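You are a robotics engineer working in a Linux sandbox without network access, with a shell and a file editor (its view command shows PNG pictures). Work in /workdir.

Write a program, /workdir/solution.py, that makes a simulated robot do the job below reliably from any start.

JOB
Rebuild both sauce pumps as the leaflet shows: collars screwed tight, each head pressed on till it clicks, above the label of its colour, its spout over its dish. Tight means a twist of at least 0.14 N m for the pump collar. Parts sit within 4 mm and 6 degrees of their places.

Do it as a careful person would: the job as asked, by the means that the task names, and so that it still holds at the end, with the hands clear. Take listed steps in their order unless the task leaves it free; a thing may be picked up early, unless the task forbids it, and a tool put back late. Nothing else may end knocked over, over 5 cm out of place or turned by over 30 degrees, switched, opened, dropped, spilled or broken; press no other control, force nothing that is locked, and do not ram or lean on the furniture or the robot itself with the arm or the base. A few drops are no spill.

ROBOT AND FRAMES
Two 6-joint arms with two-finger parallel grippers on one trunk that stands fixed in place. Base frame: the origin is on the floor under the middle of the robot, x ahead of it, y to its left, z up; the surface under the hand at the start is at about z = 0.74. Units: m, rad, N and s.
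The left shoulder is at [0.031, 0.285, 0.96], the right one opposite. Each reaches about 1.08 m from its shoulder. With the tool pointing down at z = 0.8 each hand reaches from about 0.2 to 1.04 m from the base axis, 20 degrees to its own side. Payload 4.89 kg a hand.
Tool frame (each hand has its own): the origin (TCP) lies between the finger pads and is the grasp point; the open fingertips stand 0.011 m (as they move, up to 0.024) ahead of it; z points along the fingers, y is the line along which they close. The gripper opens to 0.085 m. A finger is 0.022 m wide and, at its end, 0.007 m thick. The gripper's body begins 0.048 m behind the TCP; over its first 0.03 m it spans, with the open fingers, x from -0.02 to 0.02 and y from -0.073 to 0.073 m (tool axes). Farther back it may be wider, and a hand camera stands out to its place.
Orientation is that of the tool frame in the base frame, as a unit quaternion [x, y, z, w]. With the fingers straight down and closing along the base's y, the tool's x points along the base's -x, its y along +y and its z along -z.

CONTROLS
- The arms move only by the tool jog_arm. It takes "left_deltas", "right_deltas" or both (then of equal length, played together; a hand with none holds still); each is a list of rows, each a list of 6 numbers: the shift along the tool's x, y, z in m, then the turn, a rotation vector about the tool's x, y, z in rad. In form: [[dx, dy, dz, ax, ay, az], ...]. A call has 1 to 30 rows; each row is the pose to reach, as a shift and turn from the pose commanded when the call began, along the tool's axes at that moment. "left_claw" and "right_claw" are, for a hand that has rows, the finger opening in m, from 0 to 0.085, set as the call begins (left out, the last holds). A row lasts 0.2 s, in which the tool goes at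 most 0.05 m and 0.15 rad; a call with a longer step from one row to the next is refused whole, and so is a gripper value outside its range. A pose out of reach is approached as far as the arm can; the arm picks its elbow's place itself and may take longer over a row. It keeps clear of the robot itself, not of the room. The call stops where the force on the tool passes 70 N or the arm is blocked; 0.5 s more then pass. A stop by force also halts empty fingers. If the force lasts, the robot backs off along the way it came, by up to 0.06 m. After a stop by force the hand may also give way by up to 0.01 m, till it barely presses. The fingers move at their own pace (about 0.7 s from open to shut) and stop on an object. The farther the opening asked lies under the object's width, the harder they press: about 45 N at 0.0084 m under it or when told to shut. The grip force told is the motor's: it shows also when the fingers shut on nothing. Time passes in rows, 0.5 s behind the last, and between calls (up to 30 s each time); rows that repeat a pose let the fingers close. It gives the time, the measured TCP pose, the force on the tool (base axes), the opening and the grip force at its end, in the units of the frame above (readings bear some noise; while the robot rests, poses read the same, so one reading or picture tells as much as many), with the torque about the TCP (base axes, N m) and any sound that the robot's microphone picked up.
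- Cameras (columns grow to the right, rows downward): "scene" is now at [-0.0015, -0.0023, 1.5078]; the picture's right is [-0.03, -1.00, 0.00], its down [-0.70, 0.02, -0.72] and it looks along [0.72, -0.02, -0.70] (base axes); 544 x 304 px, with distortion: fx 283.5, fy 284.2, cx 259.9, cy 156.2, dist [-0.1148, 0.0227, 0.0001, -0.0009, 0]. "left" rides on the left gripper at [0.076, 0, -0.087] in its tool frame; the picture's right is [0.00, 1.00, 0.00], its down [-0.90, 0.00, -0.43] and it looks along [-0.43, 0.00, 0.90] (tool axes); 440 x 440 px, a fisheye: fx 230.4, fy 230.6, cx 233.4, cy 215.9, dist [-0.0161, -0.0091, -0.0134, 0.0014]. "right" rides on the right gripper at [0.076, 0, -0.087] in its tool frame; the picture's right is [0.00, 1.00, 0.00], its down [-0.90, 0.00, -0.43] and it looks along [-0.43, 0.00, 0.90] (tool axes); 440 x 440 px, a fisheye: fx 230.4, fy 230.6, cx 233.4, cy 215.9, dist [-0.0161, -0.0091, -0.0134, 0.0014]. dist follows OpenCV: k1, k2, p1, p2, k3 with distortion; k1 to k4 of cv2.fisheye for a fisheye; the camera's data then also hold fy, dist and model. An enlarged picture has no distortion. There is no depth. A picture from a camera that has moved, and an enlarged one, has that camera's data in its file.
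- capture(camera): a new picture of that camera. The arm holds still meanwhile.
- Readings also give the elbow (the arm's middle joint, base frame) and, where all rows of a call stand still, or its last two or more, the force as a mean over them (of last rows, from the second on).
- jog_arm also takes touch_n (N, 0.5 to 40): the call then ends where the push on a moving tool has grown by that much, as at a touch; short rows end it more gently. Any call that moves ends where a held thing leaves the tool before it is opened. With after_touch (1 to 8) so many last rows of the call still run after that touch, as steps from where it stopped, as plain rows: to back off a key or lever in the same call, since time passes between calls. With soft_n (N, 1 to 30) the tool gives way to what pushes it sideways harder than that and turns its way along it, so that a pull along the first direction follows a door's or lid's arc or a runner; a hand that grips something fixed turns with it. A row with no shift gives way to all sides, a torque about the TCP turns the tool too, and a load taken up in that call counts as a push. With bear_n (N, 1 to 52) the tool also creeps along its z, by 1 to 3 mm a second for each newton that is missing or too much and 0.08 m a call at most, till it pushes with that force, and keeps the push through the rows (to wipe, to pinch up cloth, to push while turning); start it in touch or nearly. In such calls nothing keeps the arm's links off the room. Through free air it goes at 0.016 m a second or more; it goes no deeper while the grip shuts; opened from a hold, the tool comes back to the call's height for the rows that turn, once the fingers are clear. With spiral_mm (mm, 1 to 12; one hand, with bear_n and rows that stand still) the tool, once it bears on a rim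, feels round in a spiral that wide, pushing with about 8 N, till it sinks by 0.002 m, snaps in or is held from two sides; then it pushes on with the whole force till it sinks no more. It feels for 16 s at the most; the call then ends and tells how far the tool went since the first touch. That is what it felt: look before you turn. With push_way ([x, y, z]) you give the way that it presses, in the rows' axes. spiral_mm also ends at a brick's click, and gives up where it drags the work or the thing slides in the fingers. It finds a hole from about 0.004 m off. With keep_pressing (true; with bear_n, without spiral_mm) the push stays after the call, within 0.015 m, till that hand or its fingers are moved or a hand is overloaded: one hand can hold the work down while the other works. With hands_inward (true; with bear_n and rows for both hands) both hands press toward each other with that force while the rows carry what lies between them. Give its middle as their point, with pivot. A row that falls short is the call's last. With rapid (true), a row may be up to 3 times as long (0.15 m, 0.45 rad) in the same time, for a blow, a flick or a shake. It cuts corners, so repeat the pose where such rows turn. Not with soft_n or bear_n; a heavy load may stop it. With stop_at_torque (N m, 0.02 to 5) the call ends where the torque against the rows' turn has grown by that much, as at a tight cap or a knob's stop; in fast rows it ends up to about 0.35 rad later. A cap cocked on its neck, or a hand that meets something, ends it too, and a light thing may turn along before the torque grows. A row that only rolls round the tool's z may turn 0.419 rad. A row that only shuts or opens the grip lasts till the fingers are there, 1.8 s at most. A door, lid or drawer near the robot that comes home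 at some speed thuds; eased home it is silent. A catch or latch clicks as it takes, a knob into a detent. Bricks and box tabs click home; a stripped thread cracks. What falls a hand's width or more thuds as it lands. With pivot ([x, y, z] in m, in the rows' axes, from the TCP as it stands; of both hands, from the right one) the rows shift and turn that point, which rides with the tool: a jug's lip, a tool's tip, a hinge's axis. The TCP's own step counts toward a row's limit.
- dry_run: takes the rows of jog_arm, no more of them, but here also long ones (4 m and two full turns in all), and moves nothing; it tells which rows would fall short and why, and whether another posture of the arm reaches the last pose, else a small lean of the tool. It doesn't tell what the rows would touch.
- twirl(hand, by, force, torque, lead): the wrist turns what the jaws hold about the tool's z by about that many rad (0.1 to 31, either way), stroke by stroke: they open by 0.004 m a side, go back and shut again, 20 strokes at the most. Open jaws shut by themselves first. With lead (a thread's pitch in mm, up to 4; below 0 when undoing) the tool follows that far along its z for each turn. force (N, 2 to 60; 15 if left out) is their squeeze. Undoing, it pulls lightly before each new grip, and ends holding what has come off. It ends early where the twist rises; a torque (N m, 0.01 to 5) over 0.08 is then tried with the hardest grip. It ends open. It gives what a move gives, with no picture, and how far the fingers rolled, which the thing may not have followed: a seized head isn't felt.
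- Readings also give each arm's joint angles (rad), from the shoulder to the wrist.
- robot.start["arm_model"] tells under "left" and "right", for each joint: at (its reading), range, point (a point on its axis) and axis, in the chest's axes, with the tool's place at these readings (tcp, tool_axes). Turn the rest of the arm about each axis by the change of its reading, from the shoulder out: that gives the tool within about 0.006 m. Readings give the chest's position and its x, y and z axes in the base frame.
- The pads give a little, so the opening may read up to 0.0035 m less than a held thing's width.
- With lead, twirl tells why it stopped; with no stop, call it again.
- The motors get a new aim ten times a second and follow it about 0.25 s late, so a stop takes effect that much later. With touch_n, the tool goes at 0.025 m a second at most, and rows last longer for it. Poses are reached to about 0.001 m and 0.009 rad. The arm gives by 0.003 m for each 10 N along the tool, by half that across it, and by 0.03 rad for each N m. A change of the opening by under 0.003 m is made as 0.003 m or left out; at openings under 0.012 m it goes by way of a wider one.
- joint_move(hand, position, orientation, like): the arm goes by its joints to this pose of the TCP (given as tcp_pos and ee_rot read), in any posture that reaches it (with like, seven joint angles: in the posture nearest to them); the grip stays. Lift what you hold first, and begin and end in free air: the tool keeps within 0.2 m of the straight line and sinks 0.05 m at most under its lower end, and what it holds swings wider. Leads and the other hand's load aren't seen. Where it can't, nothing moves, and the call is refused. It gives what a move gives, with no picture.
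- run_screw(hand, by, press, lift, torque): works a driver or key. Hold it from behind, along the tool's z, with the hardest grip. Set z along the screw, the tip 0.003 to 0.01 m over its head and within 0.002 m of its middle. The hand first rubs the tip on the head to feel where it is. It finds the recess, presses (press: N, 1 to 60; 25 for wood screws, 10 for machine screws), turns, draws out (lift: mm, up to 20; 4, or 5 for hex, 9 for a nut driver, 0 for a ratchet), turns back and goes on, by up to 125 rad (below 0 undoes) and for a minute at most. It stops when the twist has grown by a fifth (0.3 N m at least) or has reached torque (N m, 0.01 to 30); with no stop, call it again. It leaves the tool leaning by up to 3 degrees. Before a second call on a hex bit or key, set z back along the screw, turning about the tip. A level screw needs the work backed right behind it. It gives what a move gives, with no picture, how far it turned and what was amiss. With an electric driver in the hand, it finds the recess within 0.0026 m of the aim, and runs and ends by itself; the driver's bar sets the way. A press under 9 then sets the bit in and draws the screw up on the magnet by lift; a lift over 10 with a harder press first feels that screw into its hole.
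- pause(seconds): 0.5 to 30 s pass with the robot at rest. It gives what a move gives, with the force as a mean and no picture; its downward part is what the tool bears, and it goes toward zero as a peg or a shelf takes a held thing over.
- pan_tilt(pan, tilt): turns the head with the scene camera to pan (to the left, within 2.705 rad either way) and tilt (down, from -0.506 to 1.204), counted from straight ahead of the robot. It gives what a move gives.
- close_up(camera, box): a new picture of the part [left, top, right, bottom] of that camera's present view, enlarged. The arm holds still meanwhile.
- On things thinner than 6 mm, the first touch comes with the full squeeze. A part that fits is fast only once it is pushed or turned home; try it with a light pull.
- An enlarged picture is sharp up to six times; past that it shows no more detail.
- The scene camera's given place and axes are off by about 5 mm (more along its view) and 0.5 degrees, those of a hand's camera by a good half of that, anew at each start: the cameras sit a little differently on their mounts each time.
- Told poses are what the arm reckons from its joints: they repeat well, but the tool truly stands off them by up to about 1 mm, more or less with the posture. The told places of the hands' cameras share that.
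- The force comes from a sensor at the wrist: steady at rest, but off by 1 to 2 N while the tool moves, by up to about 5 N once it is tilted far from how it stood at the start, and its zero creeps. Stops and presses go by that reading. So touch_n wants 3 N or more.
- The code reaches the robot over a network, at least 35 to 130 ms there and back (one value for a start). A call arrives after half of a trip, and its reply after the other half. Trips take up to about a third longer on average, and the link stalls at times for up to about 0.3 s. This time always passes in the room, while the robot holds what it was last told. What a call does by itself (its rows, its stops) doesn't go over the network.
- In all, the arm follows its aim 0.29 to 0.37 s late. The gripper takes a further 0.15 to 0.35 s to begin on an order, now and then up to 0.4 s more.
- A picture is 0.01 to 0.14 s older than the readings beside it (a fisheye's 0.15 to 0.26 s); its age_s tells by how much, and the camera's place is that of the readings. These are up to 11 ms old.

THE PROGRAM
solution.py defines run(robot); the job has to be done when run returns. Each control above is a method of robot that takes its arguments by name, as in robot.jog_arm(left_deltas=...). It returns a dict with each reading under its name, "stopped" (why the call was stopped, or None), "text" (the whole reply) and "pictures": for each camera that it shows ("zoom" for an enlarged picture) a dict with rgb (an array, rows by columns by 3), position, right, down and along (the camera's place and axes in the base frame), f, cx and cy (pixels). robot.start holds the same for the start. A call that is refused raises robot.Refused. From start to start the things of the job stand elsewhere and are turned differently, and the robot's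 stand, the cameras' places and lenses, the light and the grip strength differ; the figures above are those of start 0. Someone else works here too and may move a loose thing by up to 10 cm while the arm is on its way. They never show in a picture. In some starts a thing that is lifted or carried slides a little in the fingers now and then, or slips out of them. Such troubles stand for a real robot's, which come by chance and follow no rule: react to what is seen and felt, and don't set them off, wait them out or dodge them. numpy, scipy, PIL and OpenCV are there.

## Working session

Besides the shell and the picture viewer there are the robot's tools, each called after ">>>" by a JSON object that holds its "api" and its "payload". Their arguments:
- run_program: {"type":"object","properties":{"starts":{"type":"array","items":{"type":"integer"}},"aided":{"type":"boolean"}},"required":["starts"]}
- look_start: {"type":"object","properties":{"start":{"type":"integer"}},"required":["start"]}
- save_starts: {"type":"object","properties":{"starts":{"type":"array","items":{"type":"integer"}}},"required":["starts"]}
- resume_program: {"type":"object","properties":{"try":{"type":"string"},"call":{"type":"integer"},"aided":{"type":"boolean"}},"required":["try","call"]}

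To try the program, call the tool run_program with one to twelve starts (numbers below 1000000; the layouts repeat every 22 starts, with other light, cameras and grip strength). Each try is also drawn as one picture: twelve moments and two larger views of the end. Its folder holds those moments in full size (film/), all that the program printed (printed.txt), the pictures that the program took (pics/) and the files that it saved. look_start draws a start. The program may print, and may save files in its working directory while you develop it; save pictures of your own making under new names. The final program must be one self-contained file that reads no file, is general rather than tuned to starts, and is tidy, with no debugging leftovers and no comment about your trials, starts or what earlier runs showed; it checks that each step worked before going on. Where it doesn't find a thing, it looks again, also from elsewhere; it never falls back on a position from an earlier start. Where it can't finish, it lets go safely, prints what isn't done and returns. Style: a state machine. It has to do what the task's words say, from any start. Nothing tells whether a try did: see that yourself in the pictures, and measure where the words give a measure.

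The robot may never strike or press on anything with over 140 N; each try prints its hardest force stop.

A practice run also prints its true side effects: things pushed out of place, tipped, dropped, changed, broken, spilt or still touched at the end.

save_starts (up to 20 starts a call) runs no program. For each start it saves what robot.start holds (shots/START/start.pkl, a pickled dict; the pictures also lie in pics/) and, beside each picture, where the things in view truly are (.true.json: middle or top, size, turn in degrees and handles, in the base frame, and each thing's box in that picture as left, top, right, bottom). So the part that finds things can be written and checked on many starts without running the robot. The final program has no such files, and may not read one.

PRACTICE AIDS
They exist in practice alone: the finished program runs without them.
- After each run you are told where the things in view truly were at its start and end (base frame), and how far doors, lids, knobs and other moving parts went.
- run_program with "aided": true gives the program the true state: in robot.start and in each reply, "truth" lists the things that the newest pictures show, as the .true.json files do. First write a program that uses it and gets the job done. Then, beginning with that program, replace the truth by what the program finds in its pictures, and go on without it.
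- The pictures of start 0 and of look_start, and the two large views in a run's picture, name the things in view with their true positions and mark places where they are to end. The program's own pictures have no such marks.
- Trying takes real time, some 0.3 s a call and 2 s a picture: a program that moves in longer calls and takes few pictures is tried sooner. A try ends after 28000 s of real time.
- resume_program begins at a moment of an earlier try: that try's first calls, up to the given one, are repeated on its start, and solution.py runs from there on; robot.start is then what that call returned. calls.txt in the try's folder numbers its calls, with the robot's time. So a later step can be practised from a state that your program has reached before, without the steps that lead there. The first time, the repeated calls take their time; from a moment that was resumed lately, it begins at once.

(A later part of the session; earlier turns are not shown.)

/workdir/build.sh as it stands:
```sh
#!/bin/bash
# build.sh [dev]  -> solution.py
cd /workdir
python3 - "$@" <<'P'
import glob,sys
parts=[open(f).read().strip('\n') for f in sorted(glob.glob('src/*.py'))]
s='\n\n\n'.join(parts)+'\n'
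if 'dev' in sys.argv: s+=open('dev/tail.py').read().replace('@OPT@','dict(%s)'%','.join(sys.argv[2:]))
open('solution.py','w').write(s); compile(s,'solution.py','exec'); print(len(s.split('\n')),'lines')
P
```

>>> {"api": "run_program", "payload": {"starts": [110,111,112,113,114,115,116,117]}}

```text
start 110: the program ran to its end; ended at 870 s after 371 calls; force stops 0; side effects: none; picture: runs/035_start110/film.png
truly, at the start (base frame, m): twin pump stand middle [0.827, -0.039, 0.792], turned 85.0 degrees; pump lid middle [0.972, 0.196, 0.753], turned 162.0 degrees; pump barrel middle [0.826, 0.341, 0.809], turned 117.0 degrees; pump spring middle [0.617, 0.144, 0.765], turned -178.0 degrees; pump piston middle [0.886, 0.43, 0.784], turned 105.0 degrees; drip dish middle [0.695, 0.213, 0.748], turned -59.0 degrees; pump lid middle [0.942, -0.292, 0.753], turned 76.0 degrees; pump barrel middle [0.725, -0.225, 0.801], turned 87.0 degrees; valve ball middle [0.653, -0.18, 0.748], turned 65.0 degrees; pump spring middle [0.783, -0.544, 0.765], turned -2.0 degrees; pump piston middle [0.967, -0.455, 0.785], turned -1.0 degrees; drip dish middle [0.645, -0.418, 0.748], turned 5.0 degrees; pump collar middle [0.667, -0.047, 0.748], turned -62.0 degrees; cream pump head middle [0.715, 0.412, 0.763], turned -94.0 degrees; pump collar middle [0.807, -0.252, 0.748], turned 35.0 degrees; red pump head middle [0.631, -0.332, 0.761], turned 7.0 degrees
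truly, at the end (base frame, m): twin pump stand middle [0.788, -0.03, 0.792], turned 85.0 degrees; pump lid middle [0.757, 0.029, 0.851], turned 84.0 degrees; pump barrel middle [0.757, 0.029, 0.822], turned 82.0 degrees; pump spring middle [0.745, -0.083, 0.81], turned 87.0 degrees; pump piston middle [0.746, -0.083, 0.879], turned 82.0 degrees; drip dish middle [0.858, 0.02, 0.76], turned -109.0 degrees; pump lid middle [0.746, -0.082, 0.851], turned 84.0 degrees; pump barrel middle [0.746, -0.083, 0.822], turned -7.0 degrees; valve ball middle [0.757, 0.028, 0.775], turned 115.0 degrees; pump spring middle [0.757, 0.028, 0.81], turned 111.0 degrees; pump piston middle [0.757, 0.029, 0.879], turned 30.0 degrees; drip dish middle [0.849, -0.091, 0.76], turned -136.0 degrees; pump collar middle [0.757, 0.029, 0.879], turned -13.0 degrees; cream pump head middle [0.788, -0.087, 0.933], turned 85.0 degrees; pump collar middle [0.746, -0.083, 0.879], turned -137.0 degrees; red pump head middle [0.798, 0.026, 0.933], turned 85.0 degrees
Both pumps are rebuilt.

start 111: the program ran to its end; ended at 1083 s after 512 calls; force stops 0; side effects: none; picture: runs/035_start111/film.png
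truly, at the start (base frame, m): twin pump stand middle [0.802, -0.141, 0.792], turned -85.0 degrees; pump lid middle [0.864, 0.089, 0.753], turned 79.0 degrees; pump barrel middle [0.997, 0.254, 0.801], turned 33.0 degrees; valve ball middle [0.925, 0.272, 0.748], turned -168.0 degrees; pump spring middle [0.741, 0.199, 0.773], turned -4.0 degrees; pump piston middle [0.635, 0.171, 0.784], turned -14.0 degrees; drip dish middle [0.632, -0.178, 0.748], turned -28.0 degrees; pump lid middle [0.897, -0.375, 0.753], turned 24.0 degrees; pump barrel middle [1.027, -0.426, 0.801], turned -20.0 degrees; valve ball middle [0.793, -0.335, 0.748], turned -150.0 degrees; pump spring middle [0.843, -0.58, 0.765], turned 130.0 degrees; pump piston middle [0.706, -0.582, 0.785], turned 141.0 degrees; drip dish middle [0.629, 0.018, 0.748], turned -167.0 degrees; pump collar middle [0.88, 0.344, 0.748], turned 131.0 degrees; cream pump head middle [0.725, 0.347, 0.763], turned -154.0 degrees; pump collar middle [0.712, -0.342, 0.748], turned -177.0 degrees
truly, at the end (base frame, m): twin pump stand middle [0.802, -0.141, 0.792], turned -85.0 degrees; pump lid middle [0.843, -0.194, 0.851], turned -86.0 degrees; pump barrel middle [0.843, -0.195, 0.822], turned -85.0 degrees; pump spring middle [0.843, -0.195, 0.81], turned -13.0 degrees; pump piston middle [0.843, -0.195, 0.879], turned -9.0 degrees; drip dish middle [0.742, -0.202, 0.76], turned -51.0 degrees; pump lid middle [0.834, -0.082, 0.851], turned 94.0 degrees; pump barrel middle [0.835, -0.081, 0.822], turned 4.0 degrees; valve ball middle [0.842, -0.195, 0.775], turned -178.0 degrees; pump spring middle [0.834, -0.082, 0.81], turned -175.0 degrees; pump piston middle [0.835, -0.082, 0.879], turned 166.0 degrees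; drip dish middle [0.732, -0.09, 0.76], turned 47.0 degrees; pump collar middle [0.835, -0.081, 0.879], turned -85.0 degrees; cream pump head middle [0.793, -0.086, 0.933], turned -85.0 degrees; pump collar middle [0.843, -0.195, 0.879], turned -7.0 degrees; red pump head middle [0.8, -0.198, 0.932], turned -85.0 degrees
Setback: the dish is not where it was.
Setback: the left arm was stopped: stopped in row 3 (left hand): the held thing left the tool; the commanded pose is now the measured one.
Setback: the left arm was stopped: stopped in row 8 (left hand): the held thing left the tool; the commanded pose is now the measured one.
Setback: there is no way to fit the cream head of the left pump.
Both pumps are rebuilt.

start 112: the program ran to its end; ended at 1095 s after 496 calls; force stops 0; side effects: none; picture: runs/035_start112/film.png
truly, at the start (base frame, m): twin pump stand middle [0.878, 0.039, 0.792], turned 85.0 degrees; pump lid middle [0.849, 0.256, 0.753], turned -89.0 degrees; pump barrel middle [1.018, 0.355, 0.801], turned -37.0 degrees; valve ball middle [0.679, 0.186, 0.748], turned -158.0 degrees; pump spring middle [0.674, 0.312, 0.751], turned 149.0 degrees; pump piston middle [1.01, 0.198, 0.784], turned 115.0 degrees; drip dish middle [0.697, 0.132, 0.748], turned -4.0 degrees; pump lid middle [0.936, -0.188, 0.753], turned 31.0 degrees; pump barrel middle [0.898, -0.423, 0.801], turned -17.0 degrees; valve ball middle [0.74, -0.157, 0.748], turned 72.0 degrees; pump spring middle [0.631, -0.177, 0.765], turned 73.0 degrees; pump piston middle [0.972, -0.328, 0.785], turned 91.0 degrees; drip dish middle [0.811, -0.151, 0.748], turned 178.0 degrees; pump collar middle [0.672, 0.259, 0.748], turned -151.0 degrees; cream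 pump head middle [0.738, 0.511, 0.763], turned 120.0 degrees; pump collar middle [0.651, -0.041, 0.748], turned -131.0 degrees
truly, at the end (base frame, m): twin pump stand middle [0.799, 0.013, 0.792], turned 85.0 degrees; pump lid middle [0.758, -0.04, 0.851], turned 84.0 degrees; pump barrel middle [0.767, 0.072, 0.822], turned -8.0 degrees; valve ball middle [0.767, 0.072, 0.775], turned -150.0 degrees; pump spring middle [0.758, -0.039, 0.81], turned -35.0 degrees; pump piston middle [0.767, 0.072, 0.879], turned 93.0 degrees; drip dish middle [0.86, -0.048, 0.76], turned -113.0 degrees; pump lid middle [0.767, 0.072, 0.851], turned 84.0 degrees; pump barrel middle [0.758, -0.04, 0.822], turned -96.0 degrees; valve ball middle [0.759, -0.04, 0.775], turned -36.0 degrees; pump spring middle [0.767, 0.073, 0.81], turned 150.0 degrees; pump piston middle [0.758, -0.04, 0.879], turned 118.0 degrees; drip dish middle [0.869, 0.063, 0.76], turned 24.0 degrees; pump collar middle [0.758, -0.04, 0.879], turned -68.0 degrees; cream pump head middle [0.8, -0.043, 0.933], turned 86.0 degrees; pump collar middle [0.767, 0.072, 0.879], turned 42.0 degrees
Setback: the dish is not in the fingers.
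Both pumps are rebuilt.

start 113: the program ran to its end; ended at 815 s after 352 calls; force stops 0; side effects: none; picture: runs/035_start113/film.png
truly, at the start (base frame, m): twin pump stand middle [0.839, -0.074, 0.792], turned -82.0 degrees; pump lid middle [0.799, 0.182, 0.753], turned 0.0 degrees; pump barrel middle [0.918, 0.138, 0.801], turned 103.0 degrees; valve ball middle [0.618, 0.368, 0.748], turned -23.0 degrees; pump spring middle [0.658, 0.164, 0.765], turned -43.0 degrees; pump piston middle [0.699, 0.108, 0.784], turned -71.0 degrees; drip dish middle [0.616, -0.228, 0.748], turned 4.0 degrees; pump lid middle [0.863, -0.283, 0.753], turned 99.0 degrees; pump barrel middle [0.943, -0.536, 0.801], turned -156.0 degrees; valve ball middle [0.834, -0.393, 0.756], turned 58.0 degrees; pump spring middle [0.631, -0.162, 0.765], turned -114.0 degrees; pump piston middle [0.697, -0.288, 0.785], turned -89.0 degrees; drip dish middle [0.665, -0.355, 0.748], turned -15.0 degrees; pump collar middle [0.938, 0.209, 0.748], turned -123.0 degrees; cream pump head middle [0.674, 0.285, 0.765], turned 99.0 degrees; pump collar middle [0.65, -0.069, 0.748], turned -117.0 degrees
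truly, at the end (base frame, m): twin pump stand middle [0.811, -0.094, 0.792], turned -81.0 degrees; pump lid middle [0.839, -0.033, 0.851], turned 97.0 degrees; pump barrel middle [0.856, -0.145, 0.822], turned 97.0 degrees; valve ball middle [0.839, -0.033, 0.775], turned 111.0 degrees; pump spring middle [0.839, -0.032, 0.81], turned -93.0 degrees; pump piston middle [0.856, -0.145, 0.879], turned -60.0 degrees; drip dish middle [0.738, -0.049, 0.76], turned 162.0 degrees; pump lid middle [0.856, -0.144, 0.851], turned 97.0 degrees; pump barrel middle [0.839, -0.033, 0.822], turned -173.0 degrees; valve ball middle [0.856, -0.145, 0.775], turned 40.0 degrees; pump spring middle [0.855, -0.145, 0.81], turned -159.0 degrees; pump piston middle [0.839, -0.033, 0.879], turned -81.0 degrees; drip dish middle [0.755, -0.159, 0.76], turned -6.0 degrees; pump collar middle [0.839, -0.033, 0.879], turned 67.0 degrees; cream pump head middle [0.797, -0.039, 0.933], turned -82.0 degrees; pump collar middle [0.856, -0.145, 0.879], turned 40.0 degrees
Both pumps are rebuilt.

start 114: the program ran to its end; ended at 893 s after 427 calls; force stops 0; side effects: none; picture: runs/035_start114/film.png
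truly, at the start (base frame, m): twin pump stand middle [0.844, 0.057, 0.792], turned -80.0 degrees; pump lid middle [0.841, 0.271, 0.753], turned -82.0 degrees; pump barrel middle [0.957, 0.333, 0.801], turned 136.0 degrees; valve ball middle [0.598, 0.316, 0.748], turned -103.0 degrees; pump spring middle [0.781, 0.532, 0.765], turned -51.0 degrees; pump piston middle [0.748, 0.411, 0.792], turned -105.0 degrees; drip dish middle [0.647, 0.07, 0.748], turned 92.0 degrees; pump lid middle [0.818, -0.153, 0.753], turned -88.0 degrees; pump barrel middle [0.697, -0.426, 0.801], turned -29.0 degrees; pump spring middle [1.052, -0.294, 0.765], turned -110.0 degrees; pump piston middle [0.888, -0.418, 0.785], turned 70.0 degrees; drip dish middle [0.628, -0.021, 0.748], turned -12.0 degrees; pump collar middle [0.67, 0.22, 0.748], turned 45.0 degrees; cream pump head middle [0.677, 0.332, 0.763], turned 21.0 degrees; pump collar middle [0.64, 0.143, 0.748], turned 74.0 degrees; red pump head middle [0.816, -0.291, 0.771], turned -178.0 degrees
truly, at the end (base frame, m): twin pump stand middle [0.797, 0.089, 0.792], turned -81.0 degrees; pump lid middle [0.825, 0.149, 0.851], turned 98.0 degrees; pump barrel middle [0.825, 0.149, 0.822], turned 96.0 degrees; valve ball middle [0.825, 0.148, 0.775], turned -90.0 degrees; pump piston middle [0.825, 0.148, 0.879], turned -117.0 degrees; drip dish middle [0.724, 0.134, 0.76], turned -64.0 degrees; pump lid middle [0.842, 0.039, 0.851], turned -82.0 degrees; pump barrel middle [0.843, 0.04, 0.822], turned 7.0 degrees; pump piston middle [0.843, 0.04, 0.879], turned 108.0 degrees; drip dish middle [0.741, 0.023, 0.76], turned -152.0 degrees; pump collar middle [0.825, 0.149, 0.879], turned -39.0 degrees; cream pump head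 middle [0.784, 0.142, 0.932], turned -81.0 degrees; pump collar middle [0.843, 0.04, 0.879], turned -83.0 degrees; red pump head middle [0.802, 0.033, 0.933], turned -82.0 degrees
Setback: the left arm was stopped: stopped in row 5 (left hand): the held thing left the tool; the commanded pose is now the measured one.
Both pumps are rebuilt.

start 115: the program ran to its end; ended at 851 s after 379 calls; force stops 0; side effects: none; picture: runs/035_start115/film.png
truly, at the start (base frame, m): twin pump stand middle [0.828, 0.036, 0.792], turned -97.0 degrees; pump lid middle [0.86, 0.28, 0.753], turned -89.0 degrees; pump barrel middle [0.948, 0.421, 0.801], turned 97.0 degrees; valve ball middle [0.983, 0.522, 0.748], turned 175.0 degrees; pump spring middle [0.689, 0.295, 0.765], turned 103.0 degrees; pump piston middle [0.82, 0.533, 0.749], turned -3.0 degrees; drip dish middle [0.637, 0.124, 0.748], turned 142.0 degrees; pump lid middle [1.02, -0.244, 0.753], turned -74.0 degrees; pump barrel middle [0.77, -0.13, 0.801], turned 10.0 degrees; valve ball middle [0.932, -0.382, 0.748], turned 91.0 degrees; pump spring middle [0.842, -0.247, 0.773], turned -58.0 degrees; pump piston middle [0.624, -0.229, 0.785], turned -27.0 degrees; drip dish middle [0.761, -0.219, 0.748], turned 34.0 degrees; pump collar middle [0.743, 0.233, 0.748], turned -162.0 degrees; cream pump head middle [0.631, 0.392, 0.763], turned -21.0 degrees; pump collar middle [0.647, -0.008, 0.748], turned 41.0 degrees
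truly, at the end (base frame, m): twin pump stand middle [0.81, 0.018, 0.792], turned -96.0 degrees; pump lid middle [0.852, 0.07, 0.851], turned 83.0 degrees; pump barrel middle [0.852, 0.07, 0.822], turned 82.0 degrees; pump spring middle [0.853, 0.069, 0.81], turned 56.0 degrees; pump piston middle [0.84, -0.041, 0.879], turned -74.0 degrees; drip dish middle [0.749, 0.08, 0.76], turned -75.0 degrees; pump lid middle [0.841, -0.041, 0.851], turned -97.0 degrees; pump barrel middle [0.841, -0.041, 0.822], turned -98.0 degrees; valve ball middle [0.84, -0.042, 0.775], turned 117.0 degrees; pump spring middle [0.841, -0.041, 0.81], turned -76.0 degrees; pump piston middle [0.852, 0.07, 0.879], turned -10.0 degrees; drip dish middle [0.739, -0.031, 0.76], turned -77.0 degrees; pump collar middle [0.852, 0.07, 0.879], turned -52.0 degrees; cream pump head middle [0.81, 0.074, 0.933], turned -96.0 degrees; pump collar middle [0.841, -0.041, 0.879], turned 170.0 degrees; red pump head middle [0.801, -0.036, 0.94], turned -96.0 degrees
Both pumps are rebuilt.

start 116: the program ran to its end; ended at 763 s after 408 calls; force stops 0; side effects: none; picture: runs/035_start116/film.png
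truly, at the start (base frame, m): twin pump stand middle [0.843, 0.04, 0.792], turned -95.0 degrees; pump lid middle [0.85, 0.27, 0.753], turned -96.0 degrees; pump barrel middle [0.627, 0.08, 0.801], turned -60.0 degrees; valve ball middle [0.633, 0.179, 0.748], turned -90.0 degrees; pump spring middle [1.077, 0.211, 0.765], turned -66.0 degrees; pump piston middle [0.76, 0.519, 0.784], turned 174.0 degrees; drip dish middle [0.573, 0.256, 0.748], turned 60.0 degrees; pump lid middle [0.962, -0.182, 0.753], turned -6.0 degrees; pump barrel middle [0.626, -0.262, 0.801], turned -27.0 degrees; valve ball middle [0.648, -0.119, 0.748], turned 63.0 degrees; pump spring middle [1.039, -0.344, 0.765], turned 40.0 degrees; pump piston middle [0.934, -0.417, 0.785], turned 172.0 degrees; drip dish middle [0.638, -0.008, 0.748], turned -115.0 degrees; pump collar middle [0.67, 0.285, 0.748], turned -41.0 degrees; cream pump head middle [0.621, 0.399, 0.753], turned -85.0 degrees; pump collar middle [0.86, -0.125, 0.748], turned -162.0 degrees
truly, at the end (base frame, m): twin pump stand middle [0.807, 0.03, 0.792], turned -95.0 degrees; pump lid middle [0.85, 0.27, 0.753], turned -96.0 degrees; pump barrel middle [0.627, 0.08, 0.801], turned -60.0 degrees; valve ball middle [0.633, 0.179, 0.748], turned -90.0 degrees; pump spring middle [1.077, 0.211, 0.765], turned -66.0 degrees; pump piston middle [0.76, 0.519, 0.784], turned 174.0 degrees; drip dish middle [0.693, 0.087, 0.757], turned 140.0 degrees; pump lid middle [0.962, -0.182, 0.753], turned -6.0 degrees; pump barrel middle [0.626, -0.262, 0.801], turned -27.0 degrees; valve ball middle [0.648, -0.119, 0.748], turned 63.0 degrees; pump spring middle [1.039, -0.344, 0.765], turned 40.0 degrees; pump piston middle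 [0.934, -0.417, 0.785], turned 172.0 degrees; drip dish middle [0.637, -0.006, 0.748], turned -117.0 degrees; pump collar middle [0.67, 0.285, 0.748], turned -41.0 degrees; cream pump head middle [0.621, 0.399, 0.753], turned -85.0 degrees; pump collar middle [0.86, -0.125, 0.748], turned -162.0 degrees
Setback: the place for the dish of the left pump is not to be seen.
Setback: the place for the dish of the left pump is not to be seen.
Setback: the place for the dish of the left pump is not to be seen.
Setback: the place for the dish of the left pump is not to be seen.
Setback: the place for the dish of the left pump is not to be seen.
Setback: the dish does not go down.
Setback: the place for the dish of the left pump is not to be seen.
Setback: the place for the dish of the left pump is not to be seen.
Setback: the place for the dish of the left pump is not to be seen.
Setback: the place for the dish of the left pump is not to be seen.
Setback: the place for the dish of the left pump is not to be seen.
Setback: the right arm was stopped: stopped in row 20 (right hand): the held thing left the tool; the commanded pose is now the measured one.
Setback: the dish of the left pump comes no nearer to its place.
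Setback: the dish of the left pump comes no nearer to its place.
Setback: the dish of the left pump comes no nearer to its place.
Setback: the place for the dish of the left pump is not to be seen.
Not done: dish of the left pump, dish of the right pump, lid of the left pump, lid of the right pump, barrel of the left pump, barrel of the right pump, ball of the left pump, ball of the right pump, spring of the left pump, spring of the right pump, piston of the left pump, piston of the right pump, collar of the left pump, collar of the right pump, cream head of the left pump, red head of the right pump

start 117: the program ran to its end; ended at 858 s after 385 calls; force stops 0; side effects: none; picture: runs/035_start117/film.png
truly, at the start (base frame, m): twin pump stand middle [0.816, -0.016, 0.792], turned -88.0 degrees; pump lid middle [0.94, 0.2, 0.753], turned 1.0 degrees; pump barrel middle [0.632, 0.181, 0.801], turned -82.0 degrees; valve ball middle [0.769, 0.16, 0.748], turned 179.0 degrees; pump spring middle [0.944, 0.334, 0.751], turned -116.0 degrees; pump piston middle [0.992, 0.37, 0.784], turned -123.0 degrees; drip dish middle [0.643, 0.063, 0.748], turned 43.0 degrees; pump lid middle [0.903, -0.218, 0.753], turned -104.0 degrees; pump barrel middle [0.655, -0.338, 0.801], turned -119.0 degrees; valve ball middle [0.935, -0.482, 0.748], turned -174.0 degrees; pump spring middle [0.606, -0.028, 0.765], turned -54.0 degrees; pump piston middle [0.658, -0.477, 0.785], turned 150.0 degrees; drip dish middle [0.662, -0.183, 0.748], turned -53.0 degrees; pump collar middle [0.757, 0.445, 0.748], turned -155.0 degrees; cream pump head middle [0.754, 0.428, 0.765], turned -54.0 degrees; pump collar middle [0.922, -0.4, 0.748], turned -97.0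 degrees
truly, at the end (base frame, m): twin pump stand middle [0.807, -0.017, 0.792], turned -88.0 degrees; pump lid middle [0.842, 0.04, 0.851], turned -90.0 degrees; pump barrel middle [0.843, 0.039, 0.822], turned -90.0 degrees; valve ball middle [0.843, 0.04, 0.775], turned 105.0 degrees; pump spring middle [0.844, -0.07, 0.81], turned -27.0 degrees; pump piston middle [0.843, 0.04, 0.879], turned -136.0 degrees; drip dish middle [0.742, -0.074, 0.76], turned -115.0 degrees; pump lid middle [0.845, -0.072, 0.851], turned -90.0 degrees; pump barrel middle [0.845, -0.071, 0.822], turned -88.0 degrees; valve ball middle [0.845, -0.071, 0.775], turned -117.0 degrees; pump spring middle [0.842, 0.039, 0.81], turned -91.0 degrees; pump piston middle [0.844, -0.071, 0.879], turned 180.0 degrees; drip dish middle [0.74, 0.038, 0.76], turned 113.0 degrees; pump collar middle [0.843, 0.039, 0.879], turned -63.0 degrees; cream pump head middle [0.802, 0.038, 0.934], turned -88.0 degrees; pump collar middle [0.845, -0.071, 0.879], turned 86.0 degrees
Both pumps are rebuilt.
```

View /workdir/runs/035_start115/film.png

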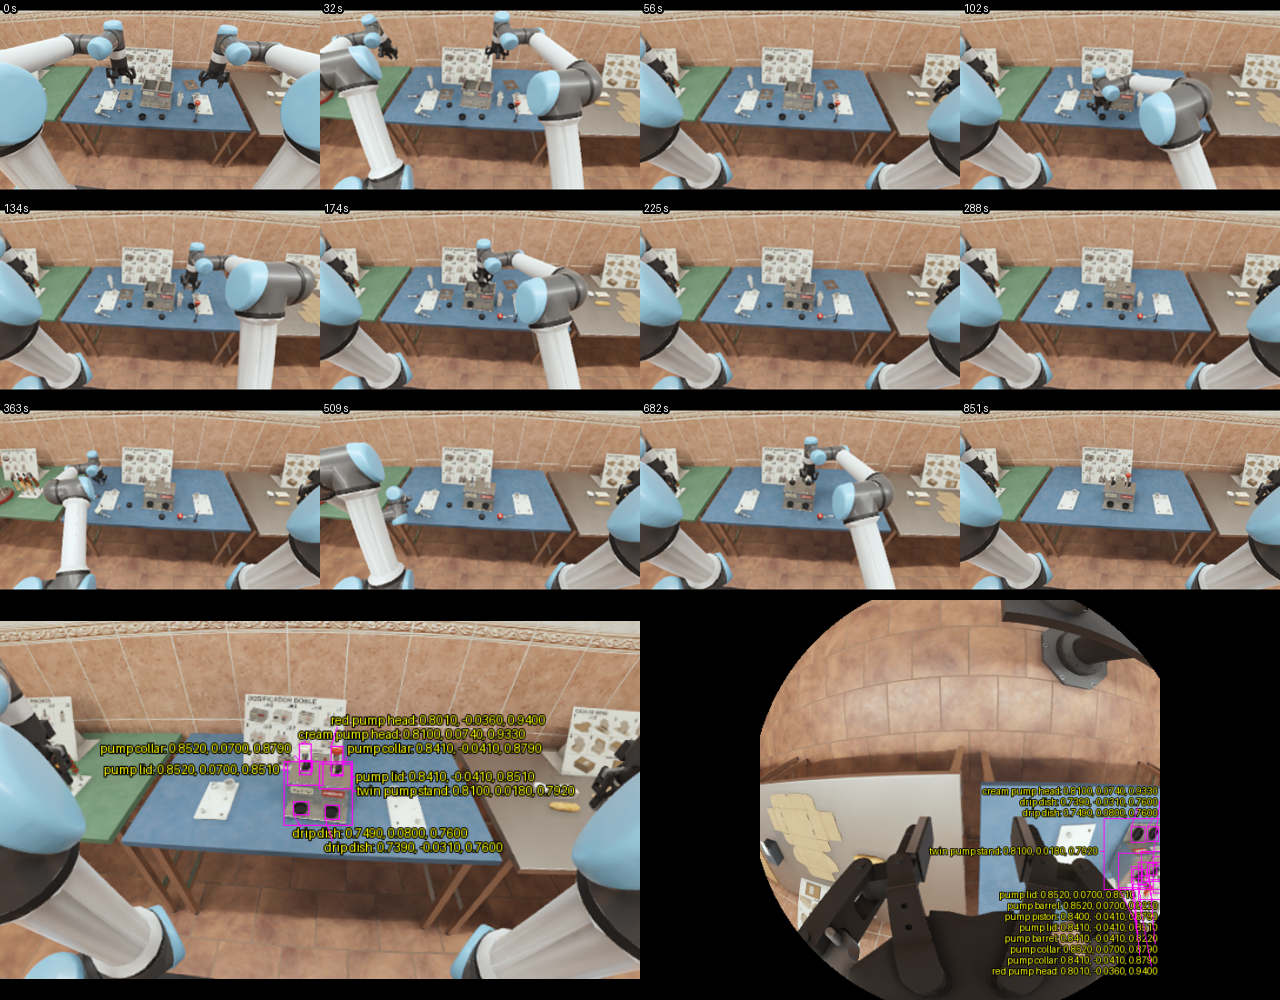

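View /workdir/runs/035_start116/film.png

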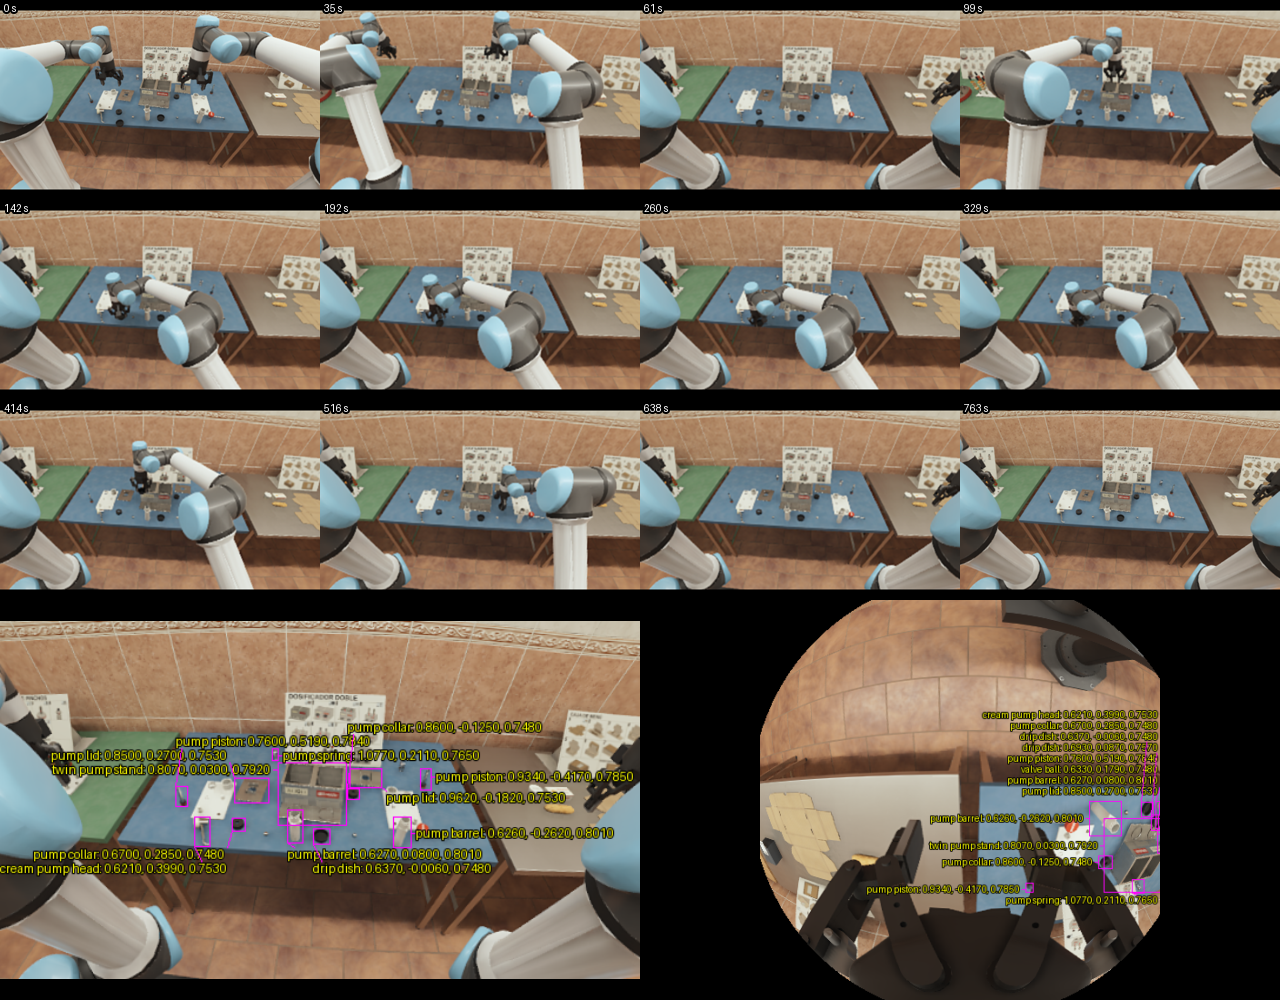

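```bash
cd /workdir
ls runs/035_start115 | head; tail -40 runs/035_start115/calls.txt | cut -c1-260; cat dev/seq.py
```

```text
calls.txt
film
film.png
pics
printed.txt
solution.py
340 785.9 s jog_arm
341 786.0 s close_up
342 786.1 s close_up
343 787.6 s jog_arm
344 787.6 s close_up
345 790.1 s jog_arm
346 792.0 s jog_arm
347 793.7 s jog_arm
348 795.6 s jog_arm
349 797.5 s jog_arm
350 799.2 s jog_arm
351 801.3 s jog_arm
352 803.0 s jog_arm
353 804.5 s jog_arm
354 804.6 s close_up
355 806.8 s jog_arm
356 806.9 s close_up
357 808.4 s jog_arm
358 812.5 s jog_arm
359 815.4 s jog_arm
360 815.5 s close_up
361 818.9 s jog_arm
362 820.2 s jog_arm
363 821.7 s jog_arm
364 830.0 s jog_arm
365 830.0 s close_up
366 830.1 s close_up
367 831.6 s jog_arm
368 831.7 s close_up
369 834.2 s jog_arm
370 836.1 s jog_arm
371 838.0 s jog_arm
372 839.0 s jog_arm
373 840.9 s jog_arm
374 842.6 s jog_arm
375 844.1 s jog_arm
376 844.2 s close_up
377 846.4 s jog_arm
378 846.5 s close_up
379 851.0 s jog_arm
"""seq.py RUN first last: the calls in a range, and the pictures taken in it as one sheet"""
import json,glob,sys,numpy as np,cv2
run,lo,hi=sys.argv[1],int(sys.argv[2]),int(sys.argv[3])
calls=[l.split() for l in open(f'/workdir/runs/{run}/calls.txt')]
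js=iter(sorted(glob.glob(f'/workdir/runs/{run}/pics/*zoom.json'),key=lambda f:int(f.split('/')[-1].split('_')[0])))
ims=[]; out=[]
for c in calls:
    j=next(js) if c[3]=='close_up' else None
    if lo<=int(c[0])<=hi:
        out.append(f'{c[0]}:{c[3][:3]}@{c[1]}'+(str((np.array(json.load(open(j))["position"])*1000).round().astype(int).tolist()) if j else ''))
        if j:
            im=cv2.resize(cv2.imread(j[:-4]+'png'),(300,300),interpolation=cv2.INTER_AREA); cv2.putText(im,c[0],(3,18),0,.6,(0,255,255),2); ims.append(im)
print(' '.join(out))
ims=ims[:20]; ims+=[ims[0]*0]*(-len(ims)%5)
cv2.imwrite(sys.argv[4] if len(sys.argv)>4 else '/workdir/pics/m.png',np.vstack([np.hstack(ims[i:i+5]) for i in range(0,len(ims),5)]))
```

```bash
cd /workdir && python dev/seq.py 035_start115 340 379 pics/m.png && python dev/seq.py 035_start116 85 135 pics/m2.png; ls runs/035_start115/pics | tail -5; cat runs/035_start115/pics/$(ls runs/035_start115/pics | grep json | tail -1)
```

```text
340:jog@785.9 341:clo@786.0[754, -37, 1070] 342:clo@786.1[754, -37, 1070] 343:jog@787.6 344:clo@787.6[755, -8, 1061] 345:jog@790.1 346:jog@792.0 347:jog@793.7 348:jog@795.6 349:jog@797.5 350:jog@799.2 351:jog@801.3 352:jog@803.0 353:jog@804.5 354:clo@804.6[747, -5, 1074] 355:jog@806.8 356:clo@806.9[780, -112, 1186] 357:jog@808.4 358:jog@812.5 359:jog@815.4 360:clo@815.5[546, 443, 914] 361:jog@818.9 362:jog@820.2 363:jog@821.7 364:jog@830.0 365:clo@830.0[805, 161, 1072] 366:clo@830.1[805, 161, 1072] 367:jog@831.6 368:clo@831.7[837, 161, 1061] 369:jog@834.2 370:jog@836.1 371:jog@838.0 372:jog@839.0 373:jog@840.9 374:jog@842.6 375:jog@844.1 376:clo@844.2[837, 168, 1081] 377:jog@846.4 378:clo@846.5[740, 44, 1203] 379:jog@851.0
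85:clo@129.5[791, 84, 979] 86:jog@130.9 87:clo@131.0[791, 114, 1010] 88:jog@132.6 89:clo@132.7[791, 54, 1009] 90:pau@134.3 91:jog@142.4 92:jog@144.3 93:clo@144.4[497, 258, 868] 94:jog@146.8 95:jog@148.1 96:jog@149.7 97:clo@149.7[496, 259, 898] 98:jog@151.5 99:clo@151.6[500, 238, 893] 100:jog@154.9 101:jog@156.7 102:jog@158.0 103:jog@159.4 104:jog@167.5 105:jog@168.6 106:clo@168.7[791, 84, 980] 107:jog@170.1 108:clo@170.2[791, 113, 1009] 109:jog@172.0 110:clo@172.1[791, 55, 1009] 111:pau@173.7 112:jog@181.9 113:jog@183.4 114:clo@183.5[499, 238, 865] 115:jog@184.9 116:clo@184.9[500, 238, 869] 117:jog@187.4 118:jog@188.8 119:jog@190.3 120:clo@190.4[499, 237, 897] 121:jog@192.2 122:clo@192.3[507, 219, 892] 123:jog@195.6 124:jog@197.0 125:jog@198.3 126:jog@199.7 127:jog@207.5 128:clo@207.5[791, 84, 980] 129:jog@209.0 130:clo@209.0[791, 114, 1009] 131:jog@210.7 132:clo@210.7[791, 54, 1009] 133:pau@212.3 134:jog@220.1 135:jog@221.1
414_zoom.png
422_zoom.json
422_zoom.png
424_zoom.json
424_zoom.png
{"position": [0.7395, 0.0436, 1.2032], "right": [0.9349, -0.268, 0.2328], "down": [-0.3185, -0.9228, 0.2167], "along": [0.1568, -0.2768, -0.9481], "f": 614.9, "cx": 213.5, "cy": 533.7, "age_s": 0.219}
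```

View /workdir/pics/m.png

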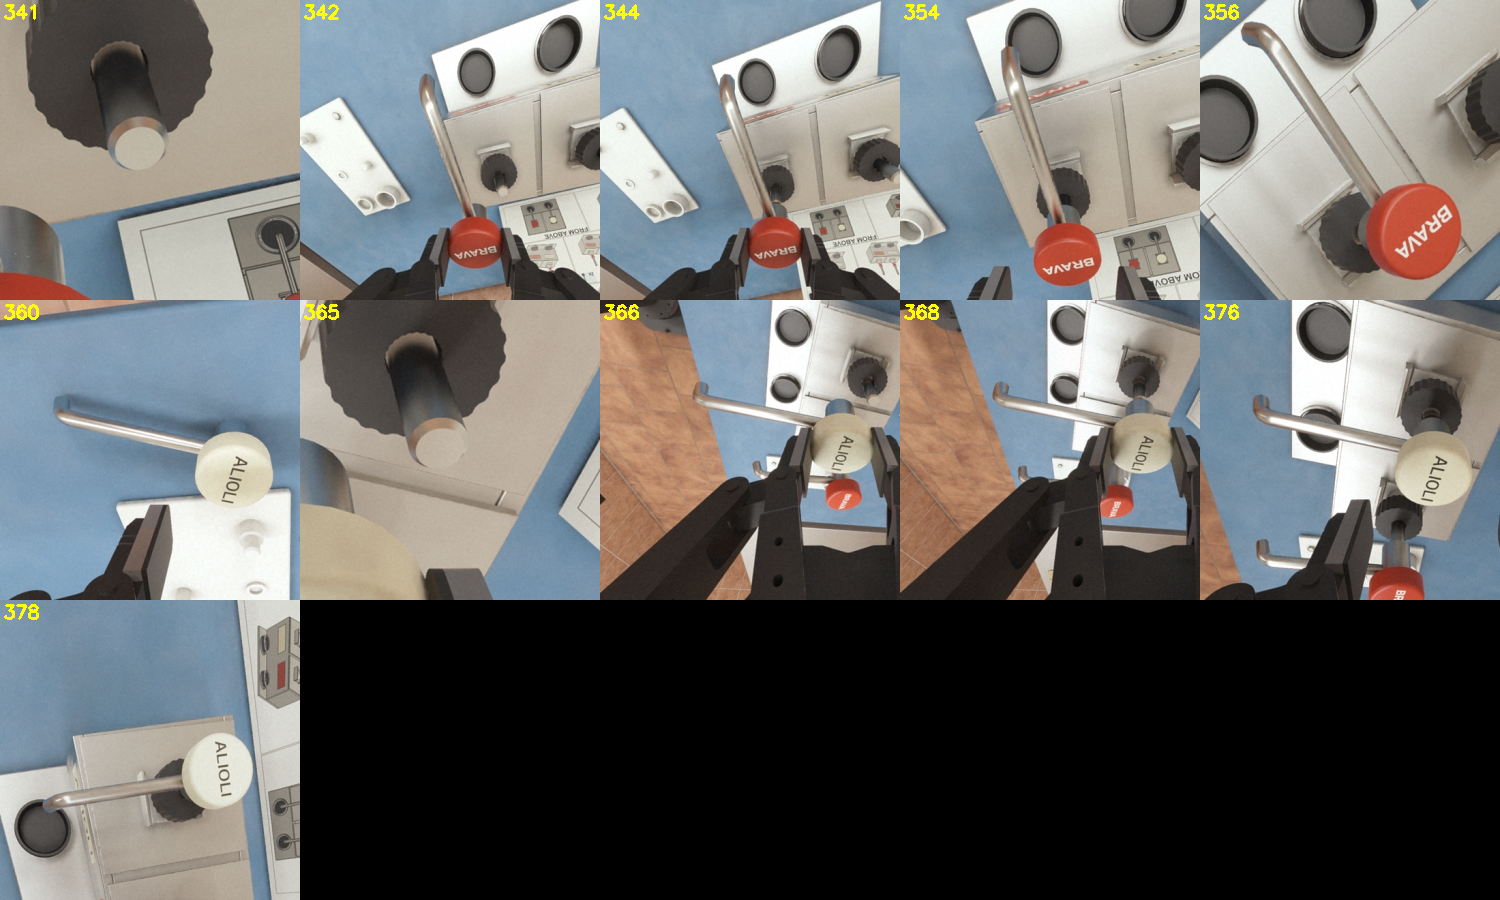

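View /workdir/pics/m2.png

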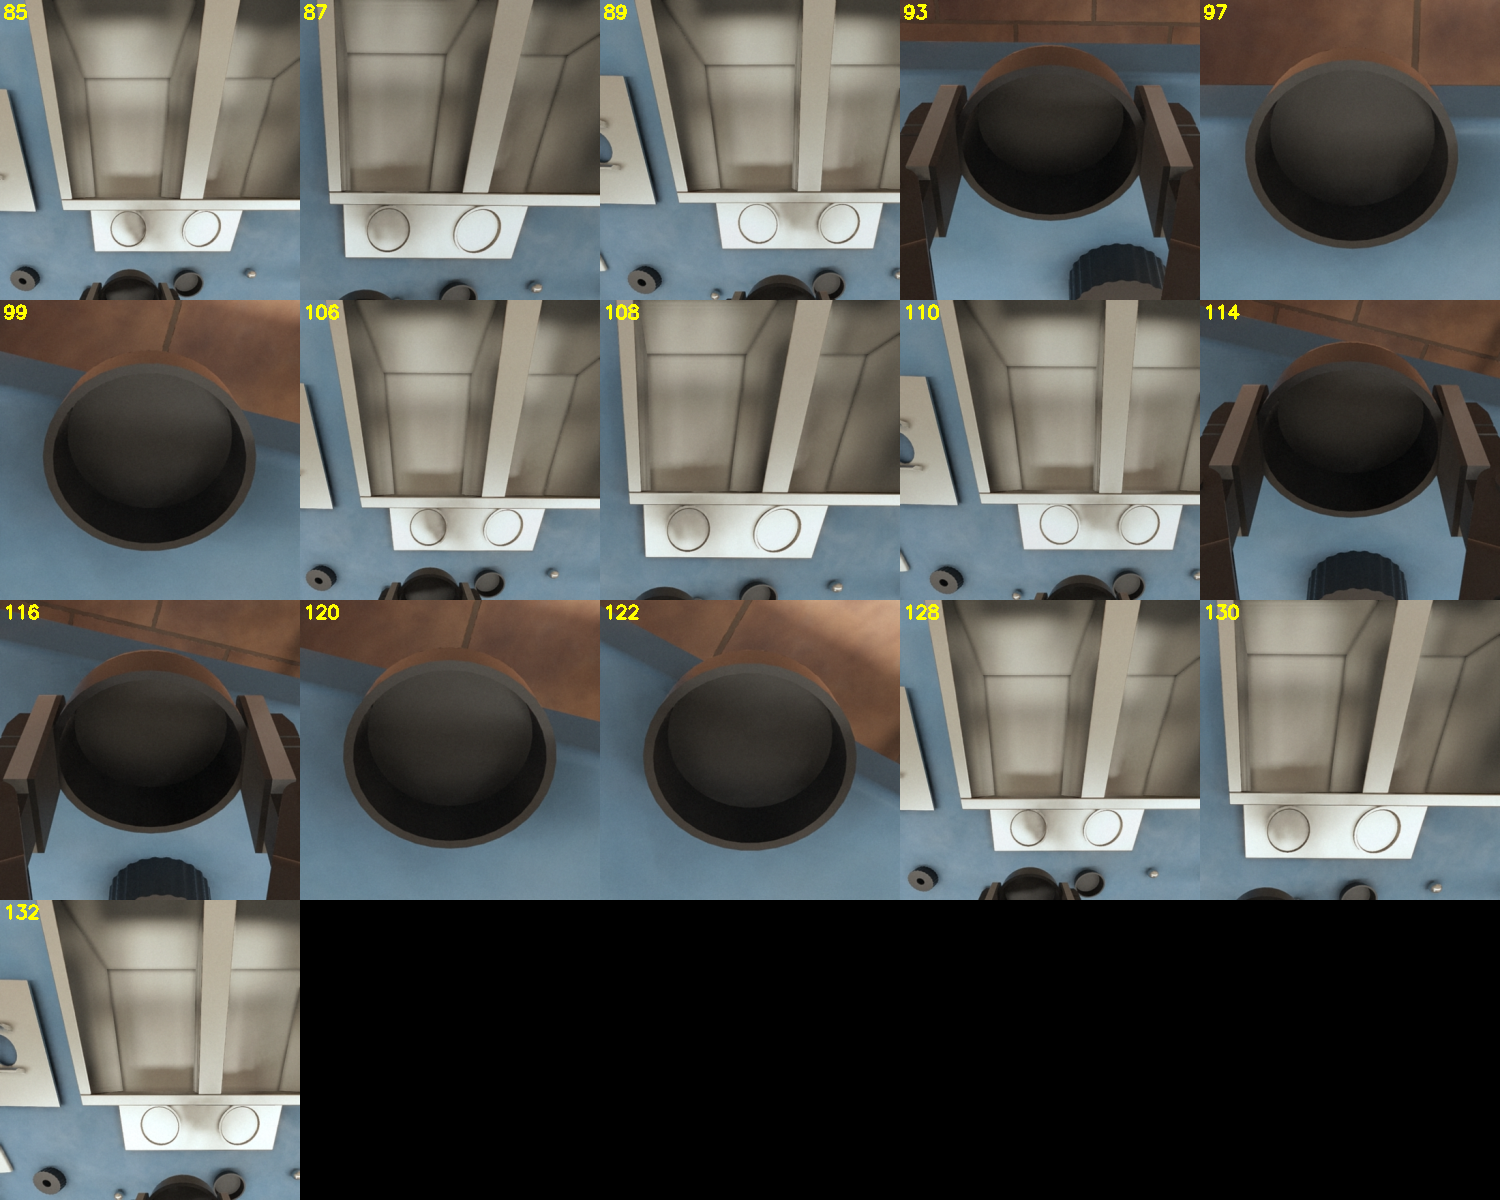

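```bash
cd /workdir && ./build.sh dev
```

```text
2414 lines
```

>>> {"api": "run_program", "payload": {"starts": [115,116], "aided": true}}

```text
start 115: the program ran to its end; ended at 857 s after 376 calls; force stops 0; side effects: none; picture: runs/036_start115/film.png
truly, at the start (base frame, m): twin pump stand middle [0.828, 0.036, 0.792], turned -97.0 degrees; pump lid middle [0.86, 0.28, 0.753], turned -89.0 degrees; pump barrel middle [0.948, 0.421, 0.801], turned 97.0 degrees; valve ball middle [0.983, 0.522, 0.748], turned 175.0 degrees; pump spring middle [0.689, 0.295, 0.765], turned 103.0 degrees; pump piston middle [0.82, 0.533, 0.749], turned -3.0 degrees; drip dish middle [0.637, 0.124, 0.748], turned 142.0 degrees; pump lid middle [1.02, -0.244, 0.753], turned -74.0 degrees; pump barrel middle [0.77, -0.13, 0.801], turned 10.0 degrees; valve ball middle [0.932, -0.382, 0.748], turned 91.0 degrees; pump spring middle [0.842, -0.247, 0.773], turned -58.0 degrees; pump piston middle [0.624, -0.229, 0.785], turned -27.0 degrees; drip dish middle [0.761, -0.219, 0.748], turned 34.0 degrees; pump collar middle [0.743, 0.233, 0.748], turned -162.0 degrees; cream pump head middle [0.631, 0.392, 0.763], turned -21.0 degrees; pump collar middle [0.647, -0.008, 0.748], turned 41.0 degrees
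truly, at the end (base frame, m): twin pump stand middle [0.81, 0.017, 0.792], turned -96.0 degrees; pump lid middle [0.852, 0.069, 0.851], turned -97.0 degrees; pump barrel middle [0.841, -0.042, 0.822], turned 83.0 degrees; pump spring middle [0.853, 0.069, 0.81], turned 73.0 degrees; pump piston middle [0.841, -0.042, 0.879], turned -78.0 degrees; drip dish middle [0.75, 0.079, 0.76], turned -75.0 degrees; pump lid middle [0.841, -0.042, 0.851], turned -97.0 degrees; pump barrel middle [0.852, 0.069, 0.822], turned 83.0 degrees; valve ball middle [0.841, -0.043, 0.775], turned 115.0 degrees; pump spring middle [0.841, -0.042, 0.81], turned -31.0 degrees; pump piston middle [0.853, 0.069, 0.879], turned -6.0 degrees; drip dish middle [0.739, -0.032, 0.76], turned -77.0 degrees; pump collar middle [0.852, 0.069, 0.879], turned -18.0 degrees; cream pump head middle [0.811, 0.073, 0.933], turned -95.0 degrees; pump collar middle [0.841, -0.042, 0.879], turned 170.0 degrees; red pump head middle [0.801, -0.037, 0.94], turned -96.0 degrees
Both pumps are rebuilt.

sim 857 s, real 940 s, 376 calls, 134 pics

start 116: the program ran to its end; ended at 2274 s after 1106 calls; force stops 0; side effects: twin barrel garlic on the floor; picture: runs/036_start116/film.png
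truly, at the start (base frame, m): twin pump stand middle [0.843, 0.04, 0.792], turned -95.0 degrees; pump lid middle [0.85, 0.27, 0.753], turned -96.0 degrees; pump barrel middle [0.627, 0.08, 0.801], turned -60.0 degrees; valve ball middle [0.633, 0.179, 0.748], turned -90.0 degrees; pump spring middle [1.077, 0.211, 0.765], turned -66.0 degrees; pump piston middle [0.76, 0.519, 0.784], turned 174.0 degrees; drip dish middle [0.573, 0.256, 0.748], turned 60.0 degrees; pump lid middle [0.962, -0.182, 0.753], turned -6.0 degrees; pump barrel middle [0.626, -0.262, 0.801], turned -27.0 degrees; valve ball middle [0.648, -0.119, 0.748], turned 63.0 degrees; pump spring middle [1.039, -0.344, 0.765], turned 40.0 degrees; pump piston middle [0.934, -0.417, 0.785], turned 172.0 degrees; drip dish middle [0.638, -0.008, 0.748], turned -115.0 degrees; pump collar middle [0.67, 0.285, 0.748], turned -41.0 degrees; cream pump head middle [0.621, 0.399, 0.753], turned -85.0 degrees; pump collar middle [0.86, -0.125, 0.748], turned -162.0 degrees
truly, at the end (base frame, m): twin pump stand middle [0.808, 0.03, 0.792], turned -95.0 degrees; pump lid middle [0.85, 0.084, 0.851], turned 85.0 degrees; pump barrel middle [0.366, -0.18, 0.017], turned -103.0 degrees; valve ball middle [0.633, 0.179, 0.748], turned -90.0 degrees; pump spring middle [0.726, -0.155, 0.765], turned -96.0 degrees; pump piston middle [0.76, 0.519, 0.784], turned 174.0 degrees; drip dish middle [0.747, 0.091, 0.76], turned -175.0 degrees; pump lid middle [0.841, -0.029, 0.851], turned 85.0 degrees; pump barrel middle [0.851, 0.083, 0.822], turned 85.0 degrees; valve ball middle [0.648, -0.119, 0.748], turned 63.0 degrees; pump spring middle [1.039, -0.344, 0.765], turned 40.0 degrees; pump piston middle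 [0.934, -0.417, 0.785], turned 172.0 degrees; drip dish middle [0.738, -0.02, 0.76], turned 103.0 degrees; pump collar middle [0.67, 0.285, 0.748], turned -41.0 degrees; cream pump head middle [0.621, 0.399, 0.753], turned -85.0 degrees; pump collar middle [0.86, -0.125, 0.748], turned -162.0 degrees
Not done: barrel of the right pump, ball of the left pump, ball of the right pump, spring of the left pump, sp
place for dish of left pump is n x5; place for dish of right pump is  x2; fingers meet something near lid.; dish of right pump has been knocked ; left arm was stopped: stopped in row 3 (; fingers meet something near lid. x2; dish of left pump has been knocked o; there is no way to fit barrel of rig; dish of right pump has been knocked ; barrel is not in fingers.; there is no way to fit barrel of rig; barrel is not in fingers.; there is no way to fit barrel of rig; barrel is not in fingers. x2; barrel is not where it was.; barrel is not in fingers. x2; barrel of right pump comes no nearer; barrel is not in fingers.; barrel of right pump comes no nearer; barrel is not in fingers.
sim 2274 s, real 2033 s, 1106 calls, 480 pics
```

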